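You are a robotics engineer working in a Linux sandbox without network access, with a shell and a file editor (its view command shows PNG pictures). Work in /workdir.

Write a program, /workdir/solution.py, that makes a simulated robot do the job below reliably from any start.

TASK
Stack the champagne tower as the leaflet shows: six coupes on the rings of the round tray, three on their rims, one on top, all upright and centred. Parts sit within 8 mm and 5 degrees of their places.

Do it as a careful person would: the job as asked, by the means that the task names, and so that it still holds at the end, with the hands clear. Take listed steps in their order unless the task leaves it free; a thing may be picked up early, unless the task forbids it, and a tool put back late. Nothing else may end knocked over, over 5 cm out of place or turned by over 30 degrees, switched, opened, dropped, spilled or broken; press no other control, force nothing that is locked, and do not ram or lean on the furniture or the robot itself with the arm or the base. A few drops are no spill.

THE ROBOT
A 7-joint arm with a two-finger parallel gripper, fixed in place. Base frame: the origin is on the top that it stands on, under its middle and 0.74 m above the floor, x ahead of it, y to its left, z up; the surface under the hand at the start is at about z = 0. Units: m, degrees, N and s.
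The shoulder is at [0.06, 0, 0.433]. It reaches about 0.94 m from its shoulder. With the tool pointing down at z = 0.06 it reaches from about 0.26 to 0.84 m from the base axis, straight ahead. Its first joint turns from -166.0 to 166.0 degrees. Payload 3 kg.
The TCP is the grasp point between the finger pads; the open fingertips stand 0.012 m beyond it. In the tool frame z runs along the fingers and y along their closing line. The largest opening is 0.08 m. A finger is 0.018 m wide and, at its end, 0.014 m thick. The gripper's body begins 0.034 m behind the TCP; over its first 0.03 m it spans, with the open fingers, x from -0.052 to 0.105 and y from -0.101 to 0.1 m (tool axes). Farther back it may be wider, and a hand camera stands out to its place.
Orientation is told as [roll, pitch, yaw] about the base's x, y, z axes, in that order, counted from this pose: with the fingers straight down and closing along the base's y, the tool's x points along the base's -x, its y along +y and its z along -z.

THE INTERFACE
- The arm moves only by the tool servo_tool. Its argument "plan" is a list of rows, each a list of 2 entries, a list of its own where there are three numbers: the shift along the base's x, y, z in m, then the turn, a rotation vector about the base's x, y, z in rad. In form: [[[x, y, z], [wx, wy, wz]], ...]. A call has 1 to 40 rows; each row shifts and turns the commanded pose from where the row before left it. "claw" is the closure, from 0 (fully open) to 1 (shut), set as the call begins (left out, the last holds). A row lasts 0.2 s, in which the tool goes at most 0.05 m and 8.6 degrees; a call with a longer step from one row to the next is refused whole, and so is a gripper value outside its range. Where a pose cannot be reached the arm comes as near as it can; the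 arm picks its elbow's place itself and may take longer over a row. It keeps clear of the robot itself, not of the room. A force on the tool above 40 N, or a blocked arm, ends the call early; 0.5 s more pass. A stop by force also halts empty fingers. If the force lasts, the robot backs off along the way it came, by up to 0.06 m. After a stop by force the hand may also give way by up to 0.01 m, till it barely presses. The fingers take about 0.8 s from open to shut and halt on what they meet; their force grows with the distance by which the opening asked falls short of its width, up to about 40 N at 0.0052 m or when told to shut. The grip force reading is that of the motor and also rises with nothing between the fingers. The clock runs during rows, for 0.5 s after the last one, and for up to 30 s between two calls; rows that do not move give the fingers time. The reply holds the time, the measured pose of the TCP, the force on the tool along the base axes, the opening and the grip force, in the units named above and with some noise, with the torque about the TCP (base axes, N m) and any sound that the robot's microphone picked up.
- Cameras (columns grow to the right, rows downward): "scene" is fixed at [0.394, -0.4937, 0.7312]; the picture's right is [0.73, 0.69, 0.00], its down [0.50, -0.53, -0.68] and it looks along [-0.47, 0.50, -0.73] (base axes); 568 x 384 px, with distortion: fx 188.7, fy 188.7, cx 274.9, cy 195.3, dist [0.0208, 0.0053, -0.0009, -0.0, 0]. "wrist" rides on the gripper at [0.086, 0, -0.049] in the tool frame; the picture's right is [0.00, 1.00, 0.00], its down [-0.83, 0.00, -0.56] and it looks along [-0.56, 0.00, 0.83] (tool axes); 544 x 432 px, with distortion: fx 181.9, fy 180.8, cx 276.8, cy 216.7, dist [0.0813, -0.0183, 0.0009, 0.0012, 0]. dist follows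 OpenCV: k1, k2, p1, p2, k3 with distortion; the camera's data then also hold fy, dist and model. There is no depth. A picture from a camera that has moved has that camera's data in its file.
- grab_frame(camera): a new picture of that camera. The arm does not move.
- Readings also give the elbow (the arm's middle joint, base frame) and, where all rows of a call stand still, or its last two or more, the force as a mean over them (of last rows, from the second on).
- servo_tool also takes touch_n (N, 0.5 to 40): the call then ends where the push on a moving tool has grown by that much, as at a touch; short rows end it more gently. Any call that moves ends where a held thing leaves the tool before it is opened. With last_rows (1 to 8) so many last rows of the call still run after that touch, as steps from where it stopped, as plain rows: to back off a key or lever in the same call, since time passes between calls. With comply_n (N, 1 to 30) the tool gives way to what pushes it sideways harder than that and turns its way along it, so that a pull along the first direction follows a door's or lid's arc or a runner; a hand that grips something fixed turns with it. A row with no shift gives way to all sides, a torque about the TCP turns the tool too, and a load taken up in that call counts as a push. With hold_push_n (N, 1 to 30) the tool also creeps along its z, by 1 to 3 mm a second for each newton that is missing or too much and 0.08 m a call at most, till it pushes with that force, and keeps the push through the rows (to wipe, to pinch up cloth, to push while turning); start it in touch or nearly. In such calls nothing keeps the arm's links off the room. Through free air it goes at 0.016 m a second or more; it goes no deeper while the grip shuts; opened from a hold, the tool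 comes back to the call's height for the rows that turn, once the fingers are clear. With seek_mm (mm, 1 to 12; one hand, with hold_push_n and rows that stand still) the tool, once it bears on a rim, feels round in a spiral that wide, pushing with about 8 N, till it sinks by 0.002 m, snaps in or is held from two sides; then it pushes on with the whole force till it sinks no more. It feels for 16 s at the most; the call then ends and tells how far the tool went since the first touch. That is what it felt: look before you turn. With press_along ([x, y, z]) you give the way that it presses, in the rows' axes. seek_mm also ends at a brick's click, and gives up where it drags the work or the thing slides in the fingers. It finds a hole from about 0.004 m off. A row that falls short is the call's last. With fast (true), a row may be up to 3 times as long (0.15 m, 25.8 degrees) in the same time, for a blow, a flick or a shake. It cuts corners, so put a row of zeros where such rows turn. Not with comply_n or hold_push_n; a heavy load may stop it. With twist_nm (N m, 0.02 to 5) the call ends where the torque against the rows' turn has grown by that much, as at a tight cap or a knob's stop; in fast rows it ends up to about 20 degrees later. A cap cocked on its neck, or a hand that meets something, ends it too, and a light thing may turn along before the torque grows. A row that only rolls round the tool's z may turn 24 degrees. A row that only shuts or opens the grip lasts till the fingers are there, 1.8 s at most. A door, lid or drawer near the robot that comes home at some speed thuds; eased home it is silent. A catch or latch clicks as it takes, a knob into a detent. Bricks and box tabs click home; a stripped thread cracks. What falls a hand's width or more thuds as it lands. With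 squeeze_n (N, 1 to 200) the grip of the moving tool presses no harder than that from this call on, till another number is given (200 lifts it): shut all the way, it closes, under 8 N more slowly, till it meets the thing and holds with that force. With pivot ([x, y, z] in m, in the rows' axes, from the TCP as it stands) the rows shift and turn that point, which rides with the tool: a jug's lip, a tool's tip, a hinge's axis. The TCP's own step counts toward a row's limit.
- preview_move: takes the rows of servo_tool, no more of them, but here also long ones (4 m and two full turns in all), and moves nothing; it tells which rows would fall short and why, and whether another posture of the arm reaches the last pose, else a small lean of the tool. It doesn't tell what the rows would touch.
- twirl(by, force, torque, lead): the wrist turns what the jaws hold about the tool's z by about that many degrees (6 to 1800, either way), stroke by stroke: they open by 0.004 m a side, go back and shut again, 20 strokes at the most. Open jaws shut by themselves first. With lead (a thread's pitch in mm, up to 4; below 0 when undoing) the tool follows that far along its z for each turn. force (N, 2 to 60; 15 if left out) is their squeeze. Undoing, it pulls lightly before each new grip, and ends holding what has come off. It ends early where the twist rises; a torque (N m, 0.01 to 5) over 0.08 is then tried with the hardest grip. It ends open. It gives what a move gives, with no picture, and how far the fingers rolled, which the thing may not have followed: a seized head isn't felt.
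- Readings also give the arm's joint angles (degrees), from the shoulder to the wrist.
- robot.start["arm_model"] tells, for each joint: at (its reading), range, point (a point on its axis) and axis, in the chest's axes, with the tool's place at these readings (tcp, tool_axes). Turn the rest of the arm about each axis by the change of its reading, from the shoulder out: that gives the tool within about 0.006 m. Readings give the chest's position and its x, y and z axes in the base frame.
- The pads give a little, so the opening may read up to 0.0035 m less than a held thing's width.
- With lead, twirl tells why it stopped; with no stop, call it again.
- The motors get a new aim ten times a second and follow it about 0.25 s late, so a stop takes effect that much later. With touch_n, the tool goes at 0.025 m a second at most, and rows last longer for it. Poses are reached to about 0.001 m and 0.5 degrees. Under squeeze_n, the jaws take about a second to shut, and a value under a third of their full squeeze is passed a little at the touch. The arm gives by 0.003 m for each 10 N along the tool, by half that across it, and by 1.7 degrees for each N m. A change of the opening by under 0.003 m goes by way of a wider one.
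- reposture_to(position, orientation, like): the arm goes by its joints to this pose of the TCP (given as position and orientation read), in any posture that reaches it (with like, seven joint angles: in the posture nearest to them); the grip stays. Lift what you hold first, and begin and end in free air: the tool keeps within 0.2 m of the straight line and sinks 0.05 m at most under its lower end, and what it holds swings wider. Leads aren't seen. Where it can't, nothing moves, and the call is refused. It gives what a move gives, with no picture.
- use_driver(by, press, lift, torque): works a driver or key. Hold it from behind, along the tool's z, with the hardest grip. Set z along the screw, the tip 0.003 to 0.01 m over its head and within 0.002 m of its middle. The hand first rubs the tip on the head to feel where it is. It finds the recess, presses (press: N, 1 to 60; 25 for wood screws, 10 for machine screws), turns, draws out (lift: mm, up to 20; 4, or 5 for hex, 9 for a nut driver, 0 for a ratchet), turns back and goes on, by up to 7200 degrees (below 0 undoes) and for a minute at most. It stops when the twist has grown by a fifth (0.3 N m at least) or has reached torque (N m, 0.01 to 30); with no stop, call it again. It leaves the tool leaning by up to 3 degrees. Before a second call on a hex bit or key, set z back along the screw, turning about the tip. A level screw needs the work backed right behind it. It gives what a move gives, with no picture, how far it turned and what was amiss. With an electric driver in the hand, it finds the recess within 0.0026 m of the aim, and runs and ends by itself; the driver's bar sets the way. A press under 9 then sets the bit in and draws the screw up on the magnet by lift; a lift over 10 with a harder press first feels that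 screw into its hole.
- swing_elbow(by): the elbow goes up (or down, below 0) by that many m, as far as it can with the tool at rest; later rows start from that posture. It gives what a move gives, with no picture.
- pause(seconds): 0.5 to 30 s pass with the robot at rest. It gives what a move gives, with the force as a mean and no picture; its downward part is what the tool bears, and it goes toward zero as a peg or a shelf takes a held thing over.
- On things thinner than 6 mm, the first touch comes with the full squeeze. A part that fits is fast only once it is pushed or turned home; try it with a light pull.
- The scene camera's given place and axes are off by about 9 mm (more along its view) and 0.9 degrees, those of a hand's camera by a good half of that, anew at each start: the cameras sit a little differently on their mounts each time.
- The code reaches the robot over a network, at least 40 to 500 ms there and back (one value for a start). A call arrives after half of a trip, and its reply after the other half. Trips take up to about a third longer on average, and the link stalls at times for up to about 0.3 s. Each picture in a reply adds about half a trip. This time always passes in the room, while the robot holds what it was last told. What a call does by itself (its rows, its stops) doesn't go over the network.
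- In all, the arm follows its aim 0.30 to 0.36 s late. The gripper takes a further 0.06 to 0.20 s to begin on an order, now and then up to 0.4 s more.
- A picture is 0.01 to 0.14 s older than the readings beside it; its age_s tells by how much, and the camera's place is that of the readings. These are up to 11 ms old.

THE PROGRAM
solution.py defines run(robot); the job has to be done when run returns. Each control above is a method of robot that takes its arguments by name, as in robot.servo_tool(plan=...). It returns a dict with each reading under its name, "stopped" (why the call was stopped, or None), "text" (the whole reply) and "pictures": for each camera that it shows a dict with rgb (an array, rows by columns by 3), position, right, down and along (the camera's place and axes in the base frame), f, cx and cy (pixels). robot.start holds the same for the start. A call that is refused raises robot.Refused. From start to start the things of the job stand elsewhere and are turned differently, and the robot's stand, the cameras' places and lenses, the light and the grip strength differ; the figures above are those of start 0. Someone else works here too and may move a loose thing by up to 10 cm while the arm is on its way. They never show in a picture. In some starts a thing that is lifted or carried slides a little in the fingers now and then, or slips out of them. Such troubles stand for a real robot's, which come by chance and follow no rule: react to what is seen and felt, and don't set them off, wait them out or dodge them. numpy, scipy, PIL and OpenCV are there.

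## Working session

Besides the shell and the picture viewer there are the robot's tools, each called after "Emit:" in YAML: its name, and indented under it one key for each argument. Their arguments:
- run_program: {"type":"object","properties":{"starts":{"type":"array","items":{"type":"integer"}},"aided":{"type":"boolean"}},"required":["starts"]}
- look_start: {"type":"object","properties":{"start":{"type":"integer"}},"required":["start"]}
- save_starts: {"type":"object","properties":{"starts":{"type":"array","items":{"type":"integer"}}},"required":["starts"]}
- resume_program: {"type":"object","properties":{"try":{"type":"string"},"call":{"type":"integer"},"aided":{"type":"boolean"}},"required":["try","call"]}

Start 0 reads:
clock: 0.0
position: [0.4817, 0.0573, 0.331]
orientation: [0.0, 0.0, 0.0]
ft_force: [-0.3, -0.4, -0.4]
ft_torque: [0.01, 0.01, 0.02]
width: 0.0803
finger_force: 0.1
joint angles: [5.5, -12.3, 2.3, 148.8, 0.7, 43.5, 7.2]
elbow: [0.0747, 0.0069, 0.7591]
chest position: [0.0, 0.0001, 0.4329]
chest axes: [[1.0, 0.0004, 0.0], [-0.0004, 1.0, 0.0], [0.0, 0.0, 1.0]]
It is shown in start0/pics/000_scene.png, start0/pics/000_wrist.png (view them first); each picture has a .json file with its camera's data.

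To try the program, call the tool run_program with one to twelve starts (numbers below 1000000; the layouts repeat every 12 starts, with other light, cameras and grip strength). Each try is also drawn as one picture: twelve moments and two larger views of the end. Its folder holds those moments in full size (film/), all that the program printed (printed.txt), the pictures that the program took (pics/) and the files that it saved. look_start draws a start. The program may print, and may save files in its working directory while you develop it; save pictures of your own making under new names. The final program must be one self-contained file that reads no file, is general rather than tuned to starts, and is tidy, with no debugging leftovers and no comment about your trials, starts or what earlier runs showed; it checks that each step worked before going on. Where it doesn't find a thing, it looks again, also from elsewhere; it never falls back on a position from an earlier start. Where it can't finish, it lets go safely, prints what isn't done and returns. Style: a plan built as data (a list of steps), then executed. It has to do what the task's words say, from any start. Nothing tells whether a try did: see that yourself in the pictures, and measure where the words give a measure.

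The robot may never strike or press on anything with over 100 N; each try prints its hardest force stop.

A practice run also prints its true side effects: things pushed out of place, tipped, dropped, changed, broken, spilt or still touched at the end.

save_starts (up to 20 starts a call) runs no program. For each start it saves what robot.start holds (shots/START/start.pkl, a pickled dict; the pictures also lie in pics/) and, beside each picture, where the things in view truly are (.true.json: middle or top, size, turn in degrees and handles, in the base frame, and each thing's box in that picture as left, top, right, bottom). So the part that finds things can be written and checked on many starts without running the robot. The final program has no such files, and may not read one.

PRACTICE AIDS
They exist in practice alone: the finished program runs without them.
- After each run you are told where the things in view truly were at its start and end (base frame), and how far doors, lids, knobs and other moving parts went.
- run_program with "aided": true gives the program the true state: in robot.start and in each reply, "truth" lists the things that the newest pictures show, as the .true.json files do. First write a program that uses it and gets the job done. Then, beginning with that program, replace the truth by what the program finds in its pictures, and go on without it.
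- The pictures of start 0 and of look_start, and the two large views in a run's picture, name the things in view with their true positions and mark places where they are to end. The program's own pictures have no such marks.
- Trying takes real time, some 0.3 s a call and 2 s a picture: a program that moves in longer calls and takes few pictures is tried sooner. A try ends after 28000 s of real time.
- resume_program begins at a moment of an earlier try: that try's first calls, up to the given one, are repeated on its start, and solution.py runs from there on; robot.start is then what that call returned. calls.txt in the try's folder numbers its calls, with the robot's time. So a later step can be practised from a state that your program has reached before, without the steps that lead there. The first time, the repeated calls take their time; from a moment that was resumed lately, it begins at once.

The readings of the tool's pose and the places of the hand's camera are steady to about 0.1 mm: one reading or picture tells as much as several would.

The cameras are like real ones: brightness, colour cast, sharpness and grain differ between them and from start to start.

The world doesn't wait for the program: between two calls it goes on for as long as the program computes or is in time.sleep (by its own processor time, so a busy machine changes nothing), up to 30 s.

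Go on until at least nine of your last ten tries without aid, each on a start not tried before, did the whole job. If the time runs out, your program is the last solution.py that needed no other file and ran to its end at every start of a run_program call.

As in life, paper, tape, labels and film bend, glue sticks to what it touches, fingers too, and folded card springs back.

```bash
cd /workdir; ls -laR . | head -50; cat start0/pics/*.json; nproc; free -g; python3 -c "import cv2, scipy, numpy; print(cv2.__version__, scipy.__version__, numpy.__version__)"; pip list 2>/dev/null
```

```text
.:
total 16
drwxr-xr-x  4 agent agent 4096 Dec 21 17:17 .
drwxr-xr-x 22 root  root  4096 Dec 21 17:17 ..
drwxr-xr-x  2 agent agent 4096 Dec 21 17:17 pics
drwxr-xr-x  3 agent agent 4096 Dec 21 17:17 start0

./pics:
total 8
drwxr-xr-x 2 agent agent 4096 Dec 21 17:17 .
drwxr-xr-x 4 agent agent 4096 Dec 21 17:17 ..

./start0:
total 12
drwxr-xr-x 3 agent agent 4096 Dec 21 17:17 .
drwxr-xr-x 4 agent agent 4096 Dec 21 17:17 ..
drwxr-xr-x 2 agent agent 4096 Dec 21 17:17 pics

./start0/pics:
total 616
drwxr-xr-x 2 agent agent   4096 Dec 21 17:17 .
drwxr-xr-x 3 agent agent   4096 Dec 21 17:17 ..
-rw-r--r-- 1 agent agent    271 Jan  1  1970 000_scene.json
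-rw-r--r-- 1 agent agent 301998 Jan  1  1970 000_scene.png
-rw-r--r-- 1 agent agent    270 Jan  1  1970 000_wrist.json
-rw-r--r-- 1 agent agent 310759 Jan  1  1970 000_wrist.png
{"position": [0.394, -0.4937, 0.7312], "right": [0.727, 0.6866, 0.0], "down": [0.5026, -0.5322, -0.6813], "along": [-0.4678, 0.4953, -0.732], "f": 188.7, "cx": 274.9, "cy": 195.3, "fy": 188.7, "dist": [0.0208, 0.0053, -0.0009, -0.0, 0], "model": "radial", "age_s": 0.053}{"position": [0.3956, 0.057, 0.3791], "right": [-0.0007, 1.0, 0.0003], "down": [0.8271, 0.0005, 0.562], "along": [0.562, 0.0006, -0.8271], "f": 181.9, "cx": 276.8, "cy": 216.7, "fy": 180.8, "dist": [0.0813, -0.0183, 0.0009, 0.0012, 0], "model": "radial", "age_s": 0.045}2
               total        used        free      shared  buff/cache   available
Mem:               3           0           3           0           0           3
Swap:              0           0           0
4.12.0 1.16.1 2.3.5
```

View /workdir/start0/pics/000_scene.png

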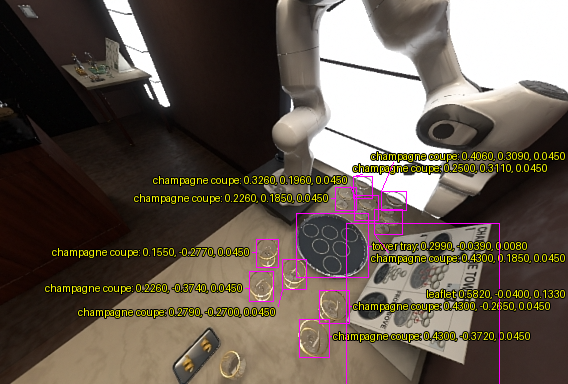

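View /workdir/start0/pics/000_wrist.png

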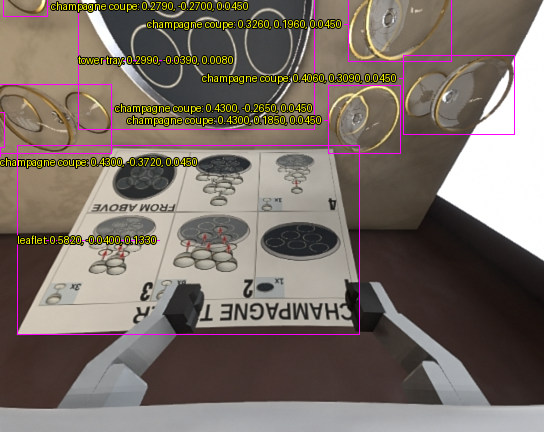

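Emit:
save_starts:
  starts: [0,1,2,3,4,5,6,7,8,9,10,11]

```text
shots/0: start.pkl, pics/000_scene.true.json, pics/000_wrist.true.json
shots/1: start.pkl, pics/000_scene.true.json, pics/000_wrist.true.json
shots/2: start.pkl, pics/000_scene.true.json, pics/000_wrist.true.json
shots/3: start.pkl, pics/000_scene.true.json, pics/000_wrist.true.json
shots/4: start.pkl, pics/000_scene.true.json, pics/000_wrist.true.json
shots/5: start.pkl, pics/000_scene.true.json, pics/000_wrist.true.json
shots/6: start.pkl, pics/000_scene.true.json, pics/000_wrist.true.json
shots/7: start.pkl, pics/000_scene.true.json, pics/000_wrist.true.json
shots/8: start.pkl, pics/000_scene.true.json, pics/000_wrist.true.json
shots/9: start.pkl, pics/000_scene.true.json, pics/000_wrist.true.json
shots/10: start.pkl, pics/000_scene.true.json, pics/000_wrist.true.json
shots/11: start.pkl, pics/000_scene.true.json, pics/000_wrist.true.json
```

Emit:
look_start:
  start: 1

```text
clock: 0.0
position: [0.4373, -0.1877, 0.2572]
orientation: [0.0, 0.0, 0.0]
ft_force: [0.4, -0.3, 1.1]
ft_torque: [0.0, 0.0, 0.0]
width: 0.0797
finger_force: 0.1
joint angles: [-26.3, -2.8, -0.1, 152.2, 0.0, 30.6, -26.4]
elbow: [0.122, -0.0296, 0.7522]
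chest position: [-0.0003, -0.0001, 0.433]
chest axes: [[1.0, 0.0, 0.0], [0.0, 1.0, 0.0], [0.0, 0.0, 1.0]]
pictures: runs/002_start1/pics/000_scene.png, runs/002_start1/pics/000_wrist.png
```

```bash
cd /workdir; ls -R shots/0 runs; cat shots/0/pics/000_scene.true.json; echo; cat shots/0/pics/000_wrist.true.json; python3 -c "
import pickle
d=pickle.load(open('shots/0/start.pkl','rb'))
for k,v in d.items():
    if k=='pictures':
        for c,p in v.items():
            print(c,{a:(b if a!='rgb' else b.shape) for a,b in p.items()})
    else: print(k,v)
"
```

```text
runs:
002_start1

runs/002_start1:
pics

runs/002_start1/pics:
000_scene.json
000_scene.png
000_wrist.json
000_wrist.png

shots/0:
pics
start.pkl

shots/0/pics:
000_scene.json
000_scene.png
000_scene.true.json
000_wrist.json
000_wrist.png
000_wrist.true.json
{"time_s": 0.0, "things": [{"name": "tower tray", "centre": [0.299, -0.039, 0.008], "size": [0.296, 0.296, 0.016], "yaw": -84.0, "tilt": 0, "foot_top_z": [0.0, 0.016], "box": [296, 213, 368, 277]}, {"name": "champagne coupe", "centre": [0.226, 0.185, 0.045], "size": [0.081, 0.079, 0.09], "yaw": -90.0, "tilt": 0, "foot_top_z": [0.0, 0.09], "box": [335, 187, 356, 210]}, {"name": "champagne coupe", "centre": [0.326, 0.196, 0.045], "size": [0.081, 0.079, 0.09], "yaw": -96.0, "tilt": 0, "foot_top_z": [0.0, 0.09], "box": [354, 195, 378, 220]}, {"name": "champagne coupe", "centre": [0.43, 0.185, 0.045], "size": [0.081, 0.079, 0.09], "yaw": -90.0, "tilt": 0, "foot_top_z": [0.0, 0.09], "box": [374, 209, 402, 234]}, {"name": "champagne coupe", "centre": [0.25, 0.311, 0.045], "size": [0.081, 0.079, 0.09], "yaw": -105.0, "tilt": 0, "foot_top_z": [0.0, 0.09], "box": [353, 176, 372, 198]}, {"name": "champagne coupe", "centre": [0.406, 0.309, 0.045], "size": [0.081, 0.079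, 0.09], "yaw": -96.0, "tilt": 0, "foot_top_z": [0.0, 0.09], "box": [381, 191, 406, 210]}, {"name": "champagne coupe", "centre": [0.155, -0.277, 0.045], "size": [0.081, 0.079, 0.09], "yaw": -89.0, "tilt": 0, "foot_top_z": [0.0, 0.09], "box": [256, 239, 278, 267]}, {"name": "champagne coupe", "centre": [0.279, -0.27, 0.045], "size": [0.081, 0.079, 0.09], "yaw": -80.0, "tilt": 0, "foot_top_z": [0.0, 0.09], "box": [282, 259, 306, 289]}, {"name": "champagne coupe", "centre": [0.43, -0.265, 0.045], "size": [0.081, 0.079, 0.09], "yaw": -90.0, "tilt": 0, "foot_top_z": [0.0, 0.09], "box": [319, 290, 349, 323]}, {"name": "champagne coupe", "centre": [0.226, -0.374, 0.045], "size": [0.081, 0.079, 0.09], "yaw": -90.0, "tilt": 0, "foot_top_z": [0.0, 0.09], "box": [249, 271, 273, 301]}, {"name": "champagne coupe", "centre": [0.43, -0.372, 0.045], "size": [0.081, 0.079, 0.09], "yaw": -86.0, "tilt": 0, "foot_top_z": [0.0, 0.09], "box": [299, 319, 329, 357]}, {"name": "leaflet", "centre": [0.582, -0.04, 0.133], "size": [0.42, 0.193, 0.265], "yaw": -90.0, "tilt": 0, "foot_top_z": [0.0, 0.265], "box": [346, 223, 499, 386]}]}
{"time_s": 0.0, "things": [{"name": "tower tray", "centre": [0.299, -0.039, 0.008], "size": [0.296, 0.296, 0.016], "yaw": -84.0, "tilt": 0, "foot_top_z": [0.0, 0.016], "box": [78, -9, 314, 129]}, {"name": "champagne coupe", "centre": [0.226, 0.185, 0.045], "size": [0.081, 0.079, 0.09], "yaw": -90.0, "tilt": 0, "foot_top_z": [0.0, 0.09]}, {"name": "champagne coupe", "centre": [0.326, 0.196, 0.045], "size": [0.081, 0.079, 0.09], "yaw": -96.0, "tilt": 0, "foot_top_z": [0.0, 0.09], "box": [348, -10, 451, 61]}, {"name": "champagne coupe", "centre": [0.43, 0.185, 0.045], "size": [0.081, 0.079, 0.09], "yaw": -90.0, "tilt": 0, "foot_top_z": [0.0, 0.09], "box": [328, 85, 400,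 153]}, {"name": "champagne coupe", "centre": [0.25, 0.311, 0.045], "size": [0.081, 0.079, 0.09], "yaw": -105.0, "tilt": 0, "foot_top_z": [0.0, 0.09]}, {"name": "champagne coupe", "centre": [0.406, 0.309, 0.045], "size": [0.081, 0.079, 0.09], "yaw": -96.0, "tilt": 0, "foot_top_z": [0.0, 0.09], "box": [403, 55, 514, 134]}, {"name": "champagne coupe", "centre": [0.155, -0.277, 0.045], "size": [0.081, 0.079, 0.09], "yaw": -89.0, "tilt": 0, "foot_top_z": [0.0, 0.09]}, {"name": "champagne coupe", "centre": [0.279, -0.27, 0.045], "size": [0.081, 0.079, 0.09], "yaw": -80.0, "tilt": 0, "foot_top_z": [0.0, 0.09], "box": [3, -8, 47, 16]}, {"name": "champagne coupe", "centre": [0.43, -0.265, 0.045], "size": [0.081, 0.079, 0.09], "yaw": -90.0, "tilt": 0, "foot_top_z": [0.0, 0.09], "box": [-7, 84, 111, 153]}, {"name": "champagne coupe", "centre": [0.226, -0.374, 0.045], "size": [0.081, 0.079, 0.09], "yaw": -90.0, "tilt": 0, "foot_top_z": [0.0, 0.09]}, {"name": "champagne coupe", "centre": [0.43, -0.372, 0.045], "size": [0.081, 0.079, 0.09], "yaw": -86.0, "tilt": 0, "foot_top_z": [0.0, 0.09], "box": [-7, 112, 4, 147]}, {"name": "leaflet", "centre": [0.582, -0.04, 0.133], "size": [0.42, 0.193, 0.265], "yaw": -90.0, "tilt": 0, "foot_top_z": [0.0, 0.265], "box": [17, 145, 359, 334]}]}stopped None
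text clock: 0.0
position: [0.4817, 0.0573, 0.331]
orientation: [0.0, 0.0, 0.0]
ft_force: [-0.3, -0.4, -0.4]
ft_torque: [0.01, 0.01, 0.02]
width: 0.0803
finger_force: 0.1
joint angles: [5.5, -12.3, 2.3, 148.8, 0.7, 43.5, 7.2]
elbow: [0.0747, 0.0069, 0.7591]
chest position: [0.0, 0.0001, 0.4329]
chest axes: [[1.0, 0.0004, 0.0], [-0.0004, 1.0, 0.0], [0.0, 0.0, 1.0]]
clock 0.0
position [0.4817, 0.0573, 0.331]
orientation [0.0, 0.0, 0.0]
ft_force [-0.3, -0.4, -0.4]
ft_torque [0.01, 0.01, 0.02]
width 0.0803
finger_force 0.1
joint angles [5.5, -12.3, 2.3, 148.8, 0.7, 43.5, 7.2]
elbow [0.0747, 0.0069, 0.7591]
chest position [0.0, 0.0001, 0.4329]
chest axes [[1.0, 0.0004, 0.0], [-0.0004, 1.0, 0.0], [0.0, 0.0, 1.0]]
scene {'position': array([ 0.394 , -0.4937,  0.7312]), 'right': array([0.727 , 0.6866, 0.    ]), 'down': array([ 0.5026, -0.5322, -0.6813]), 'along': array([-0.4678,  0.4953, -0.732 ]), 'f': 188.7, 'cx': 274.9, 'cy': 195.3, 'fy': 188.7, 'dist': array([ 0.0208,  0.0053, -0.0009, -0.    ,  0.    ]), 'model': 'radial', 'age_s': 0.053, 'rgb': (384, 568, 3)}
wrist {'position': array([0.3956, 0.057 , 0.3791]), 'right': array([-7.e-04,  1.e+00,  3.e-04]), 'down': array([8.271e-01, 5.000e-04, 5.620e-01]), 'along': array([ 5.620e-01,  6.000e-04, -8.271e-01]), 'f': 181.9, 'cx': 276.8, 'cy': 216.7, 'fy': 180.8, 'dist': array([ 0.0813, -0.0183,  0.0009,  0.0012,  0.    ]), 'model': 'radial', 'age_s': 0.045, 'rgb': (432, 544, 3)}
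arm_model {'at': [5.49, -12.29, 2.27, 148.76, 0.7, 43.52, 7.18], 'range': [[-164.0, 164.0], [-99.0, 99.0], [-164.0, 164.0], [6.0, 174.0], [-164.0, 164.0], [-33.0, 179.0], [-209.0, 119.0]], 'point': [[0.06, 0.0, 0.0], [0.06, 0.0, 0.0], [-0.007, -0.0064, 0.3088], [0.0729, 0.0045, 0.3263], [0.3945, 0.0461, 0.1047], [0.3945, 0.0461, 0.1047], [0.4818, 0.0572, -0.0023]], 'axis': [[0.0, 0.0, 1.0], [-0.0956, 0.9954, 0.0], [-0.2119, -0.0204, 0.9771], [-0.134, 0.9909, -0.0084], [0.6832, 0.0862, -0.7251], [-0.1252, 0.9921, 0.0], [0.0, 0.0, -1.0]], 'slides': [False, False, False, False, False, False, False], 'tcp': [0.4818, 0.0572, -0.1023], 'tool_axes': [[-1.0, -0.0003, 0.0], [-0.0003, 1.0, 0.0], [0.0, 0.0, -1.0]]}
```

View /workdir/runs/002_start1/pics/000_scene.png

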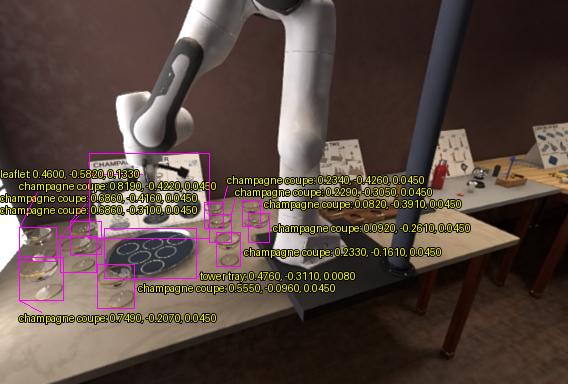

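View /workdir/runs/002_start1/pics/000_wrist.png

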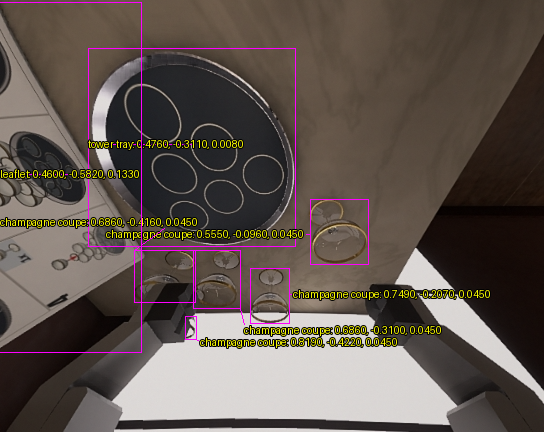

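```bash
cd /workdir; mkdir -p dev; cat > dev/ov.py <<'E'
import pickle,json,numpy as np,cv2
sc=[];wr=[];maps=[]
for s in range(12):
    d=pickle.load(open(f'shots/{s}/start.pkl','rb'))
    t={}
    for c in ('scene','wrist'):
        for th in json.load(open(f'shots/{s}/pics/000_{c}.true.json'))['things']:
            t[(th['name'],tuple(th['centre']))]=th
    print('start',s,d['position'],d['orientation'],d['joint angles'],d['chest position'],d['arm_model']['point'][0], d['width'])
    for c in ('scene','wrist'):
        p=d['pictures'][c]; print('  ',c,p['position'],p['along'],p['f'],p['cx'],p['cy'],p['dist'],p['rgb'].shape,p['model'])
    im=np.full((450,450,3),255,np.uint8)
    P=lambda x,y:(int(225-y*220),int(300-x*300*220/300))
    cv2.circle(im,P(0.06,0),20,(0,0,0),2)
    cv2.circle(im,P(0.06,0),int(.26*220),(200,200,200),1);cv2.circle(im,P(0.06,0),int(.84*220),(200,200,200),1)
    for th in t.values():
        x,y,z=th['centre']
        if 'coupe' not in th['name']: print('    ',th['name'],th['centre'],th['size'],th['yaw'])
        if 'leaf' in th['name']:
            r=((0,0),(th['size'][0],th['size'][1]),th['yaw'])
            b=cv2.boxPoints(r)+[x,y]
            cv2.polylines(im,[np.array([P(*q) for q in b])],True,(0,0,255),1)
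        else: cv2.circle(im,P(x,y),int(th['size'][0]/2*220),(255,0,0),1)
    print('    ',[ (tuple(th['centre']),tuple(th['size'])) for th in t.values() if 'coupe' in th['name']][:2], sum('coupe' in th['name'] for th in t.values()))
    cv2.drawMarker(im,P(*d['position'][:2]),(0,150,0))
    cv2.drawMarker(im,P(*d['pictures']['scene']['position'][:2]),(200,0,200),cv2.MARKER_DIAMOND)
    cv2.putText(im,str(s),(5,25),0,1,(0,0,0))
    maps.append(im)
    sc.append(cv2.resize(d['pictures']['scene']['rgb'][...,::-1],(568,384)));wr.append(cv2.resize(d['pictures']['wrist']['rgb'][...,::-1],(544,432)))
g=lambda L,n:np.vstack([np.hstack(L[i:i+n]) for i in range(0,len(L),n)])
cv2.imwrite('dev/maps.png',g(maps,4));cv2.imwrite('dev/sc.png',g(sc,3));cv2.imwrite('dev/wr.png',g(wr,3))
E
python3 dev/ov.py
```

```text
start 0 [0.4817, 0.0573, 0.331] [0.0, 0.0, 0.0] [5.5, -12.3, 2.3, 148.8, 0.7, 43.5, 7.2] [0.0, 0.0001, 0.4329] [0.06, 0.0, 0.0] 0.0803
   scene [ 0.394  -0.4937  0.7312] [-0.4678  0.4953 -0.732 ] 188.7 274.9 195.3 [ 0.0208  0.0053 -0.0009 -0.      0.    ] (384, 568, 3) radial
   wrist [0.3956 0.057  0.3791] [ 5.620e-01  6.000e-04 -8.271e-01] 181.9 276.8 216.7 [ 0.0813 -0.0183  0.0009  0.0012  0.    ] (432, 544, 3) radial
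     tower tray [0.299, -0.039, 0.008] [0.296, 0.296, 0.016] -84.0
     leaflet [0.582, -0.04, 0.133] [0.42, 0.193, 0.265] -90.0
     [((0.226, 0.185, 0.045), (0.081, 0.079, 0.09)), ((0.326, 0.196, 0.045), (0.081, 0.079, 0.09))] 10
start 1 [0.4373, -0.1877, 0.2572] [0.0, 0.0, 0.0] [-26.3, -2.8, -0.1, 152.2, 0.0, 30.6, -26.4] [-0.0003, -0.0001, 0.433] [0.06, 0.0, 0.0] 0.0797
   scene [0.3957 0.6391 0.5754] [-0.3422 -0.8467 -0.4074] 274.2 274.9 195.3 [ 0.0208  0.0053 -0.0009 -0.      0.    ] (384, 568, 3) radial
   wrist [ 0.3513 -0.1872  0.3057] [ 5.633e-01 -3.000e-04 -8.263e-01] 181.9 276.8 216.7 [ 0.0813 -0.0183  0.0009  0.0012  0.    ] (432, 544, 3) radial
     tower tray [0.476, -0.311, 0.008] [0.296, 0.296, 0.016] -180.0
     leaflet [0.46, -0.582, 0.133] [0.42, 0.193, 0.265] 180.0
     [((0.555, -0.096, 0.045), (0.081, 0.079, 0.09)), ((0.686, -0.31, 0.045), (0.081, 0.079, 0.09))] 10
start 2 [0.3841, -0.4022, 0.3053] [0.0, 0.0, 0.0] [-48.8, 4.9, -2.3, 132.8, 0.3, 42.3, -51.3] [-0.0002, -0.0001, 0.4329] [0.06, 0.0, 0.0] 0.0804
   scene [0.2247 0.4892 0.5756] [ 0.3645 -0.8487 -0.3831] 289.5 274.9 195.3 [ 0.0208  0.0053 -0.0009 -0.      0.    ] (384, 568, 3) radial
   wrist [ 0.298  -0.4016  0.3537] [ 5.621e-01 -1.000e-04 -8.270e-01] 181.9 276.8 216.7 [ 0.0813 -0.0183  0.0009  0.0012  0.    ] (432, 544, 3) radial
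     tower tray [0.463, -0.306, 0.008] [0.296, 0.296, 0.016] -175.0
     leaflet [0.46, -0.582, 0.133] [0.42, 0.193, 0.265] 180.0
     [((0.698, -0.154, 0.045), (0.081, 0.079, 0.09)), ((0.683, -0.315, 0.045), (0.081, 0.079, 0.09))] 10
start 3 [0.5061, -0.2394, 0.2407] [0.0, 0.0, 0.0] [-32.5, 11.2, 4.2, 136.3, -1.5, 32.6, -27.1] [-0.0002, 0.0003, 0.433] [0.06, 0.0, 0.0] 0.08
   scene [ 0.0595 -0.4994  0.732 ] [ 0.7452  0.0441 -0.6653] 221.4 274.9 195.3 [ 0.0208  0.0053 -0.0009 -0.      0.    ] (384, 568, 3) radial
   wrist [ 0.4205 -0.2392  0.2881] [ 0.5627  0.0013 -0.8266] 181.9 276.8 216.7 [ 0.0813 -0.0183  0.0009  0.0012  0.    ] (432, 544, 3) radial
     tower tray [0.547, 0.103, 0.008] [0.296, 0.296, 0.016] -137.0
     leaflet [0.737, -0.086, 0.133] [0.42, 0.193, 0.265] -135.0
     gin miniature [0.247, -0.339, 0.051] [0.032, 0.032, 0.101] -135.0
     gold-rimmed flute [0.184, -0.262, 0.072] [0.054, 0.054, 0.143] -135.0
     champagne piccolo [0.184, -0.403, 0.095] [0.054, 0.054, 0.19] -135.0
     gold-rimmed flute [0.113, -0.332, 0.072] [0.054, 0.054, 0.143] -135.0
     [((0.628, 0.324, 0.045), (0.081, 0.079, 0.09)), ((0.711, 0.258, 0.045), (0.081, 0.079, 0.09))] 10
start 4 [0.3471, 0.3391, 0.285] [0.0, 0.0, 0.0] [47.4, -3.5, 2.4, 147.3, 0.2, 36.1, 49.6] [-0.0001, 0.0001, 0.4331] [0.06, 0.0, 0.0] 0.0799
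   scene [ 0.052  -0.4917  0.7311] [ 0.1561  0.6501 -0.7437] 259.6 274.9 195.3 [ 0.0208  0.0053 -0.0009 -0.      0.    ] (384, 568, 3) radial
   wrist [0.2615 0.3394 0.3335] [ 0.5624  0.0009 -0.8269] 181.9 276.8 216.7 [ 0.0813 -0.0183  0.0009  0.0012  0.    ] (432, 544, 3) radial
     tower tray [0.552, 0.108, 0.008] [0.296, 0.296, 0.016] -137.0
     [((0.637, 0.337, 0.045), (0.081, 0.079, 0.09)), ((0.723, 0.26, 0.045), (0.081, 0.079, 0.09))] 10
start 5 [0.4817, -0.0579, 0.3335] [0.0, 0.0, 0.0] [4.2, -12.9, -12.2, 148.6, -3.9, 44.1, -4.9] [-0.0, 0.0001, 0.4329] [0.06, 0.0, 0.0] 0.0803
   scene [0.3956 0.6407 0.5729] [-0.3451 -0.7277 -0.5927] 227.2 274.9 195.3 [ 0.0208  0.0053 -0.0009 -0.      0.    ] (384, 568, 3) radial
   wrist [ 0.3952 -0.0577  0.382 ] [ 5.624e-01 -4.000e-04 -8.269e-01] 181.9 276.8 216.7 [ 0.0813 -0.0183  0.0009  0.0012  0.    ] (432, 544, 3) radial
     tower tray [0.467, -0.295, 0.008] [0.296, 0.296, 0.016] -179.0
     [((0.679, -0.188, 0.045), (0.081, 0.079, 0.09)), ((0.687, -0.332, 0.045), (0.081, 0.079, 0.09))] 10
start 6 [0.3109, -0.324, 0.3097] [0.0, 0.0, 0.0] [-50.6, -12.4, -1.7, 152.6, -0.6, 39.7, -51.8] [-0.0001, -0.0002, 0.433] [0.06, 0.0, 0.0] 0.0801
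   scene [0.4031 0.489  0.5748] [ 0.2434 -0.8611 -0.4464] 214.5 274.9 195.3 [ 0.0208  0.0053 -0.0009 -0.      0.    ] (384, 568, 3) radial
   wrist [ 0.2255 -0.3236  0.3582] [ 5.623e-01  7.000e-04 -8.269e-01] 181.9 276.8 216.7 [ 0.0813 -0.0183  0.0009  0.0012  0.    ] (432, 544, 3) radial
     tower tray [0.458, -0.308, 0.008] [0.296, 0.296, 0.016] -178.0
     leaflet [0.46, -0.582, 0.133] [0.42, 0.193, 0.265] 180.0
     gold-rimmed flute [-0.055, -0.315, 0.072] [0.054, 0.054, 0.143] 180.0
     [((0.686, -0.183, 0.045), (0.081, 0.079, 0.09)), ((0.681, -0.324, 0.045), (0.081, 0.079, 0.09))] 10
start 7 [0.479, -0.0761, 0.2955] [0.0, 0.0, 0.0] [22.7, -9.3, -33.9, 150.2, -8.4, 37.8, -4.2] [-0.0, -0.0002, 0.4328] [0.06, 0.0, 0.0] 0.0801
   scene [ 0.223  -0.4932  0.5701] [ 0.2321  0.5274 -0.8173] 220.0 274.9 195.3 [ 0.0208  0.0053 -0.0009 -0.      0.    ] (384, 568, 3) radial
   wrist [ 0.3928 -0.0758  0.344 ] [ 5.627e-01 -1.000e-04 -8.266e-01] 181.9 276.8 216.7 [ 0.0813 -0.0183  0.0009  0.0012  0.    ] (432, 544, 3) radial
     tower tray [0.288, -0.043, 0.008] [0.296, 0.296, 0.016] -94.0
     leaflet [0.582, -0.04, 0.133] [0.42, 0.193, 0.265] -90.0
     [((0.223, 0.185, 0.045), (0.081, 0.079, 0.09)), ((0.324, 0.192, 0.045), (0.081, 0.079, 0.09))] 10
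start 8 [0.4716, -0.1145, 0.2931] [0.0, 0.0, 0.0] [24.9, -9.5, -41.5, 150.1, -10.4, 37.6, -8.0] [0.0, -0.0002, 0.4331] [0.06, 0.0, 0.0] 0.08
   scene [ 0.0526 -0.6404  0.5725] [ 0.2025  0.7507 -0.6289] 252.2 274.9 195.3 [ 0.0208  0.0053 -0.0009 -0.      0.    ] (384, 568, 3) radial
   wrist [ 0.3852 -0.1148  0.3416] [ 0.5634 -0.0017 -0.8262] 181.9 276.8 216.7 [ 0.0813 -0.0183  0.0009  0.0012  0.    ] (432, 544, 3) radial
     tower tray [0.534, 0.117, 0.008] [0.296, 0.296, 0.016] -129.0
     leaflet [0.734, -0.088, 0.133] [0.42, 0.193, 0.265] -135.0
     gold-rimmed flute [0.184, -0.262, 0.072] [0.054, 0.054, 0.143] -135.0
     gin miniature [0.247, -0.339, 0.051] [0.032, 0.032, 0.101] -135.0
     [((0.584, 0.393, 0.045), (0.081, 0.079, 0.09)), ((0.725, 0.257, 0.045), (0.081, 0.079, 0.09))] 10
start 9 [0.3187, -0.4467, 0.3405] [0.0, 0.0, 0.0] [-59.6, 1.3, -0.4, 131.3, 0.0, 47.3, -59.9] [-0.0001, -0.0001, 0.4329] [0.06, 0.0, 0.0] 0.0802
   scene [0.3968 0.641  0.7321] [-0.2527 -0.7016 -0.6663] 286.5 274.9 195.3 [ 0.0208  0.0053 -0.0009 -0.      0.    ] (384, 568, 3) radial
   wrist [ 0.2324 -0.4466  0.3892] [ 0.5621  0.0009 -0.8271] 181.9 276.8 216.7 [ 0.0813 -0.0183  0.0009  0.0012  0.    ] (432, 544, 3) radial
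     tower tray [0.457, -0.305, 0.008] [0.296, 0.296, 0.016] 179.0
     leaflet [0.46, -0.582, 0.133] [0.42, 0.193, 0.265] 180.0
     [((0.667, -0.207, 0.045), (0.081, 0.079, 0.09)), ((0.68, -0.32, 0.045), (0.081, 0.079, 0.09))] 10
start 10 [0.4869, -0.0416, 0.2563] [0.0, 0.0, 0.0] [57.8, -3.6, -64.3, 150.8, -6.2, 31.0, -1.1] [-0.0001, -0.0, 0.4329] [0.06, 0.0, 0.0] 0.0798
   scene [ 0.0563 -0.4959  0.5702] [ 0.4941  0.3151 -0.8103] 214.0 274.9 195.3 [ 0.0208  0.0053 -0.0009 -0.      0.    ] (384, 568, 3) radial
   wrist [ 0.4007 -0.0418  0.3049] [ 5.608e-01  6.000e-04 -8.279e-01] 181.9 276.8 216.7 [ 0.0813 -0.0183  0.0009  0.0012  0.    ] (432, 544, 3) radial
     tower tray [0.454, -0.308, 0.008] [0.296, 0.296, 0.016] 177.0
     [((0.68, -0.153, 0.045), (0.081, 0.079, 0.09)), ((0.691, -0.318, 0.045), (0.081, 0.079, 0.09))] 10
start 11 [0.5135, 0.2232, 0.2725] [0.0, 0.0, 0.0] [26.2, 7.0, 0.0, 136.0, 0.0, 37.0, 26.2] [0.0001, 0.0, 0.433] [0.06, 0.0, 0.0] 0.0799
   scene [ 0.2225 -0.4929  0.7303] [ 0.1923  0.5556 -0.8089] 274.6 274.9 195.3 [ 0.0208  0.0053 -0.0009 -0.      0.    ] (384, 568, 3) radial
   wrist [0.427  0.2229 0.3208] [ 5.622e-01  2.000e-04 -8.270e-01] 181.9 276.8 216.7 [ 0.0813 -0.0183  0.0009  0.0012  0.    ] (432, 544, 3) radial
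     tower tray [0.307, -0.057, 0.008] [0.296, 0.296, 0.016] -91.0
     leaflet [0.582, -0.04, 0.133] [0.42, 0.193, 0.265] -90.0
     [((0.21, 0.18, 0.045), (0.081, 0.079, 0.09)), ((0.312, 0.159, 0.045), (0.081, 0.079, 0.09))] 10
```

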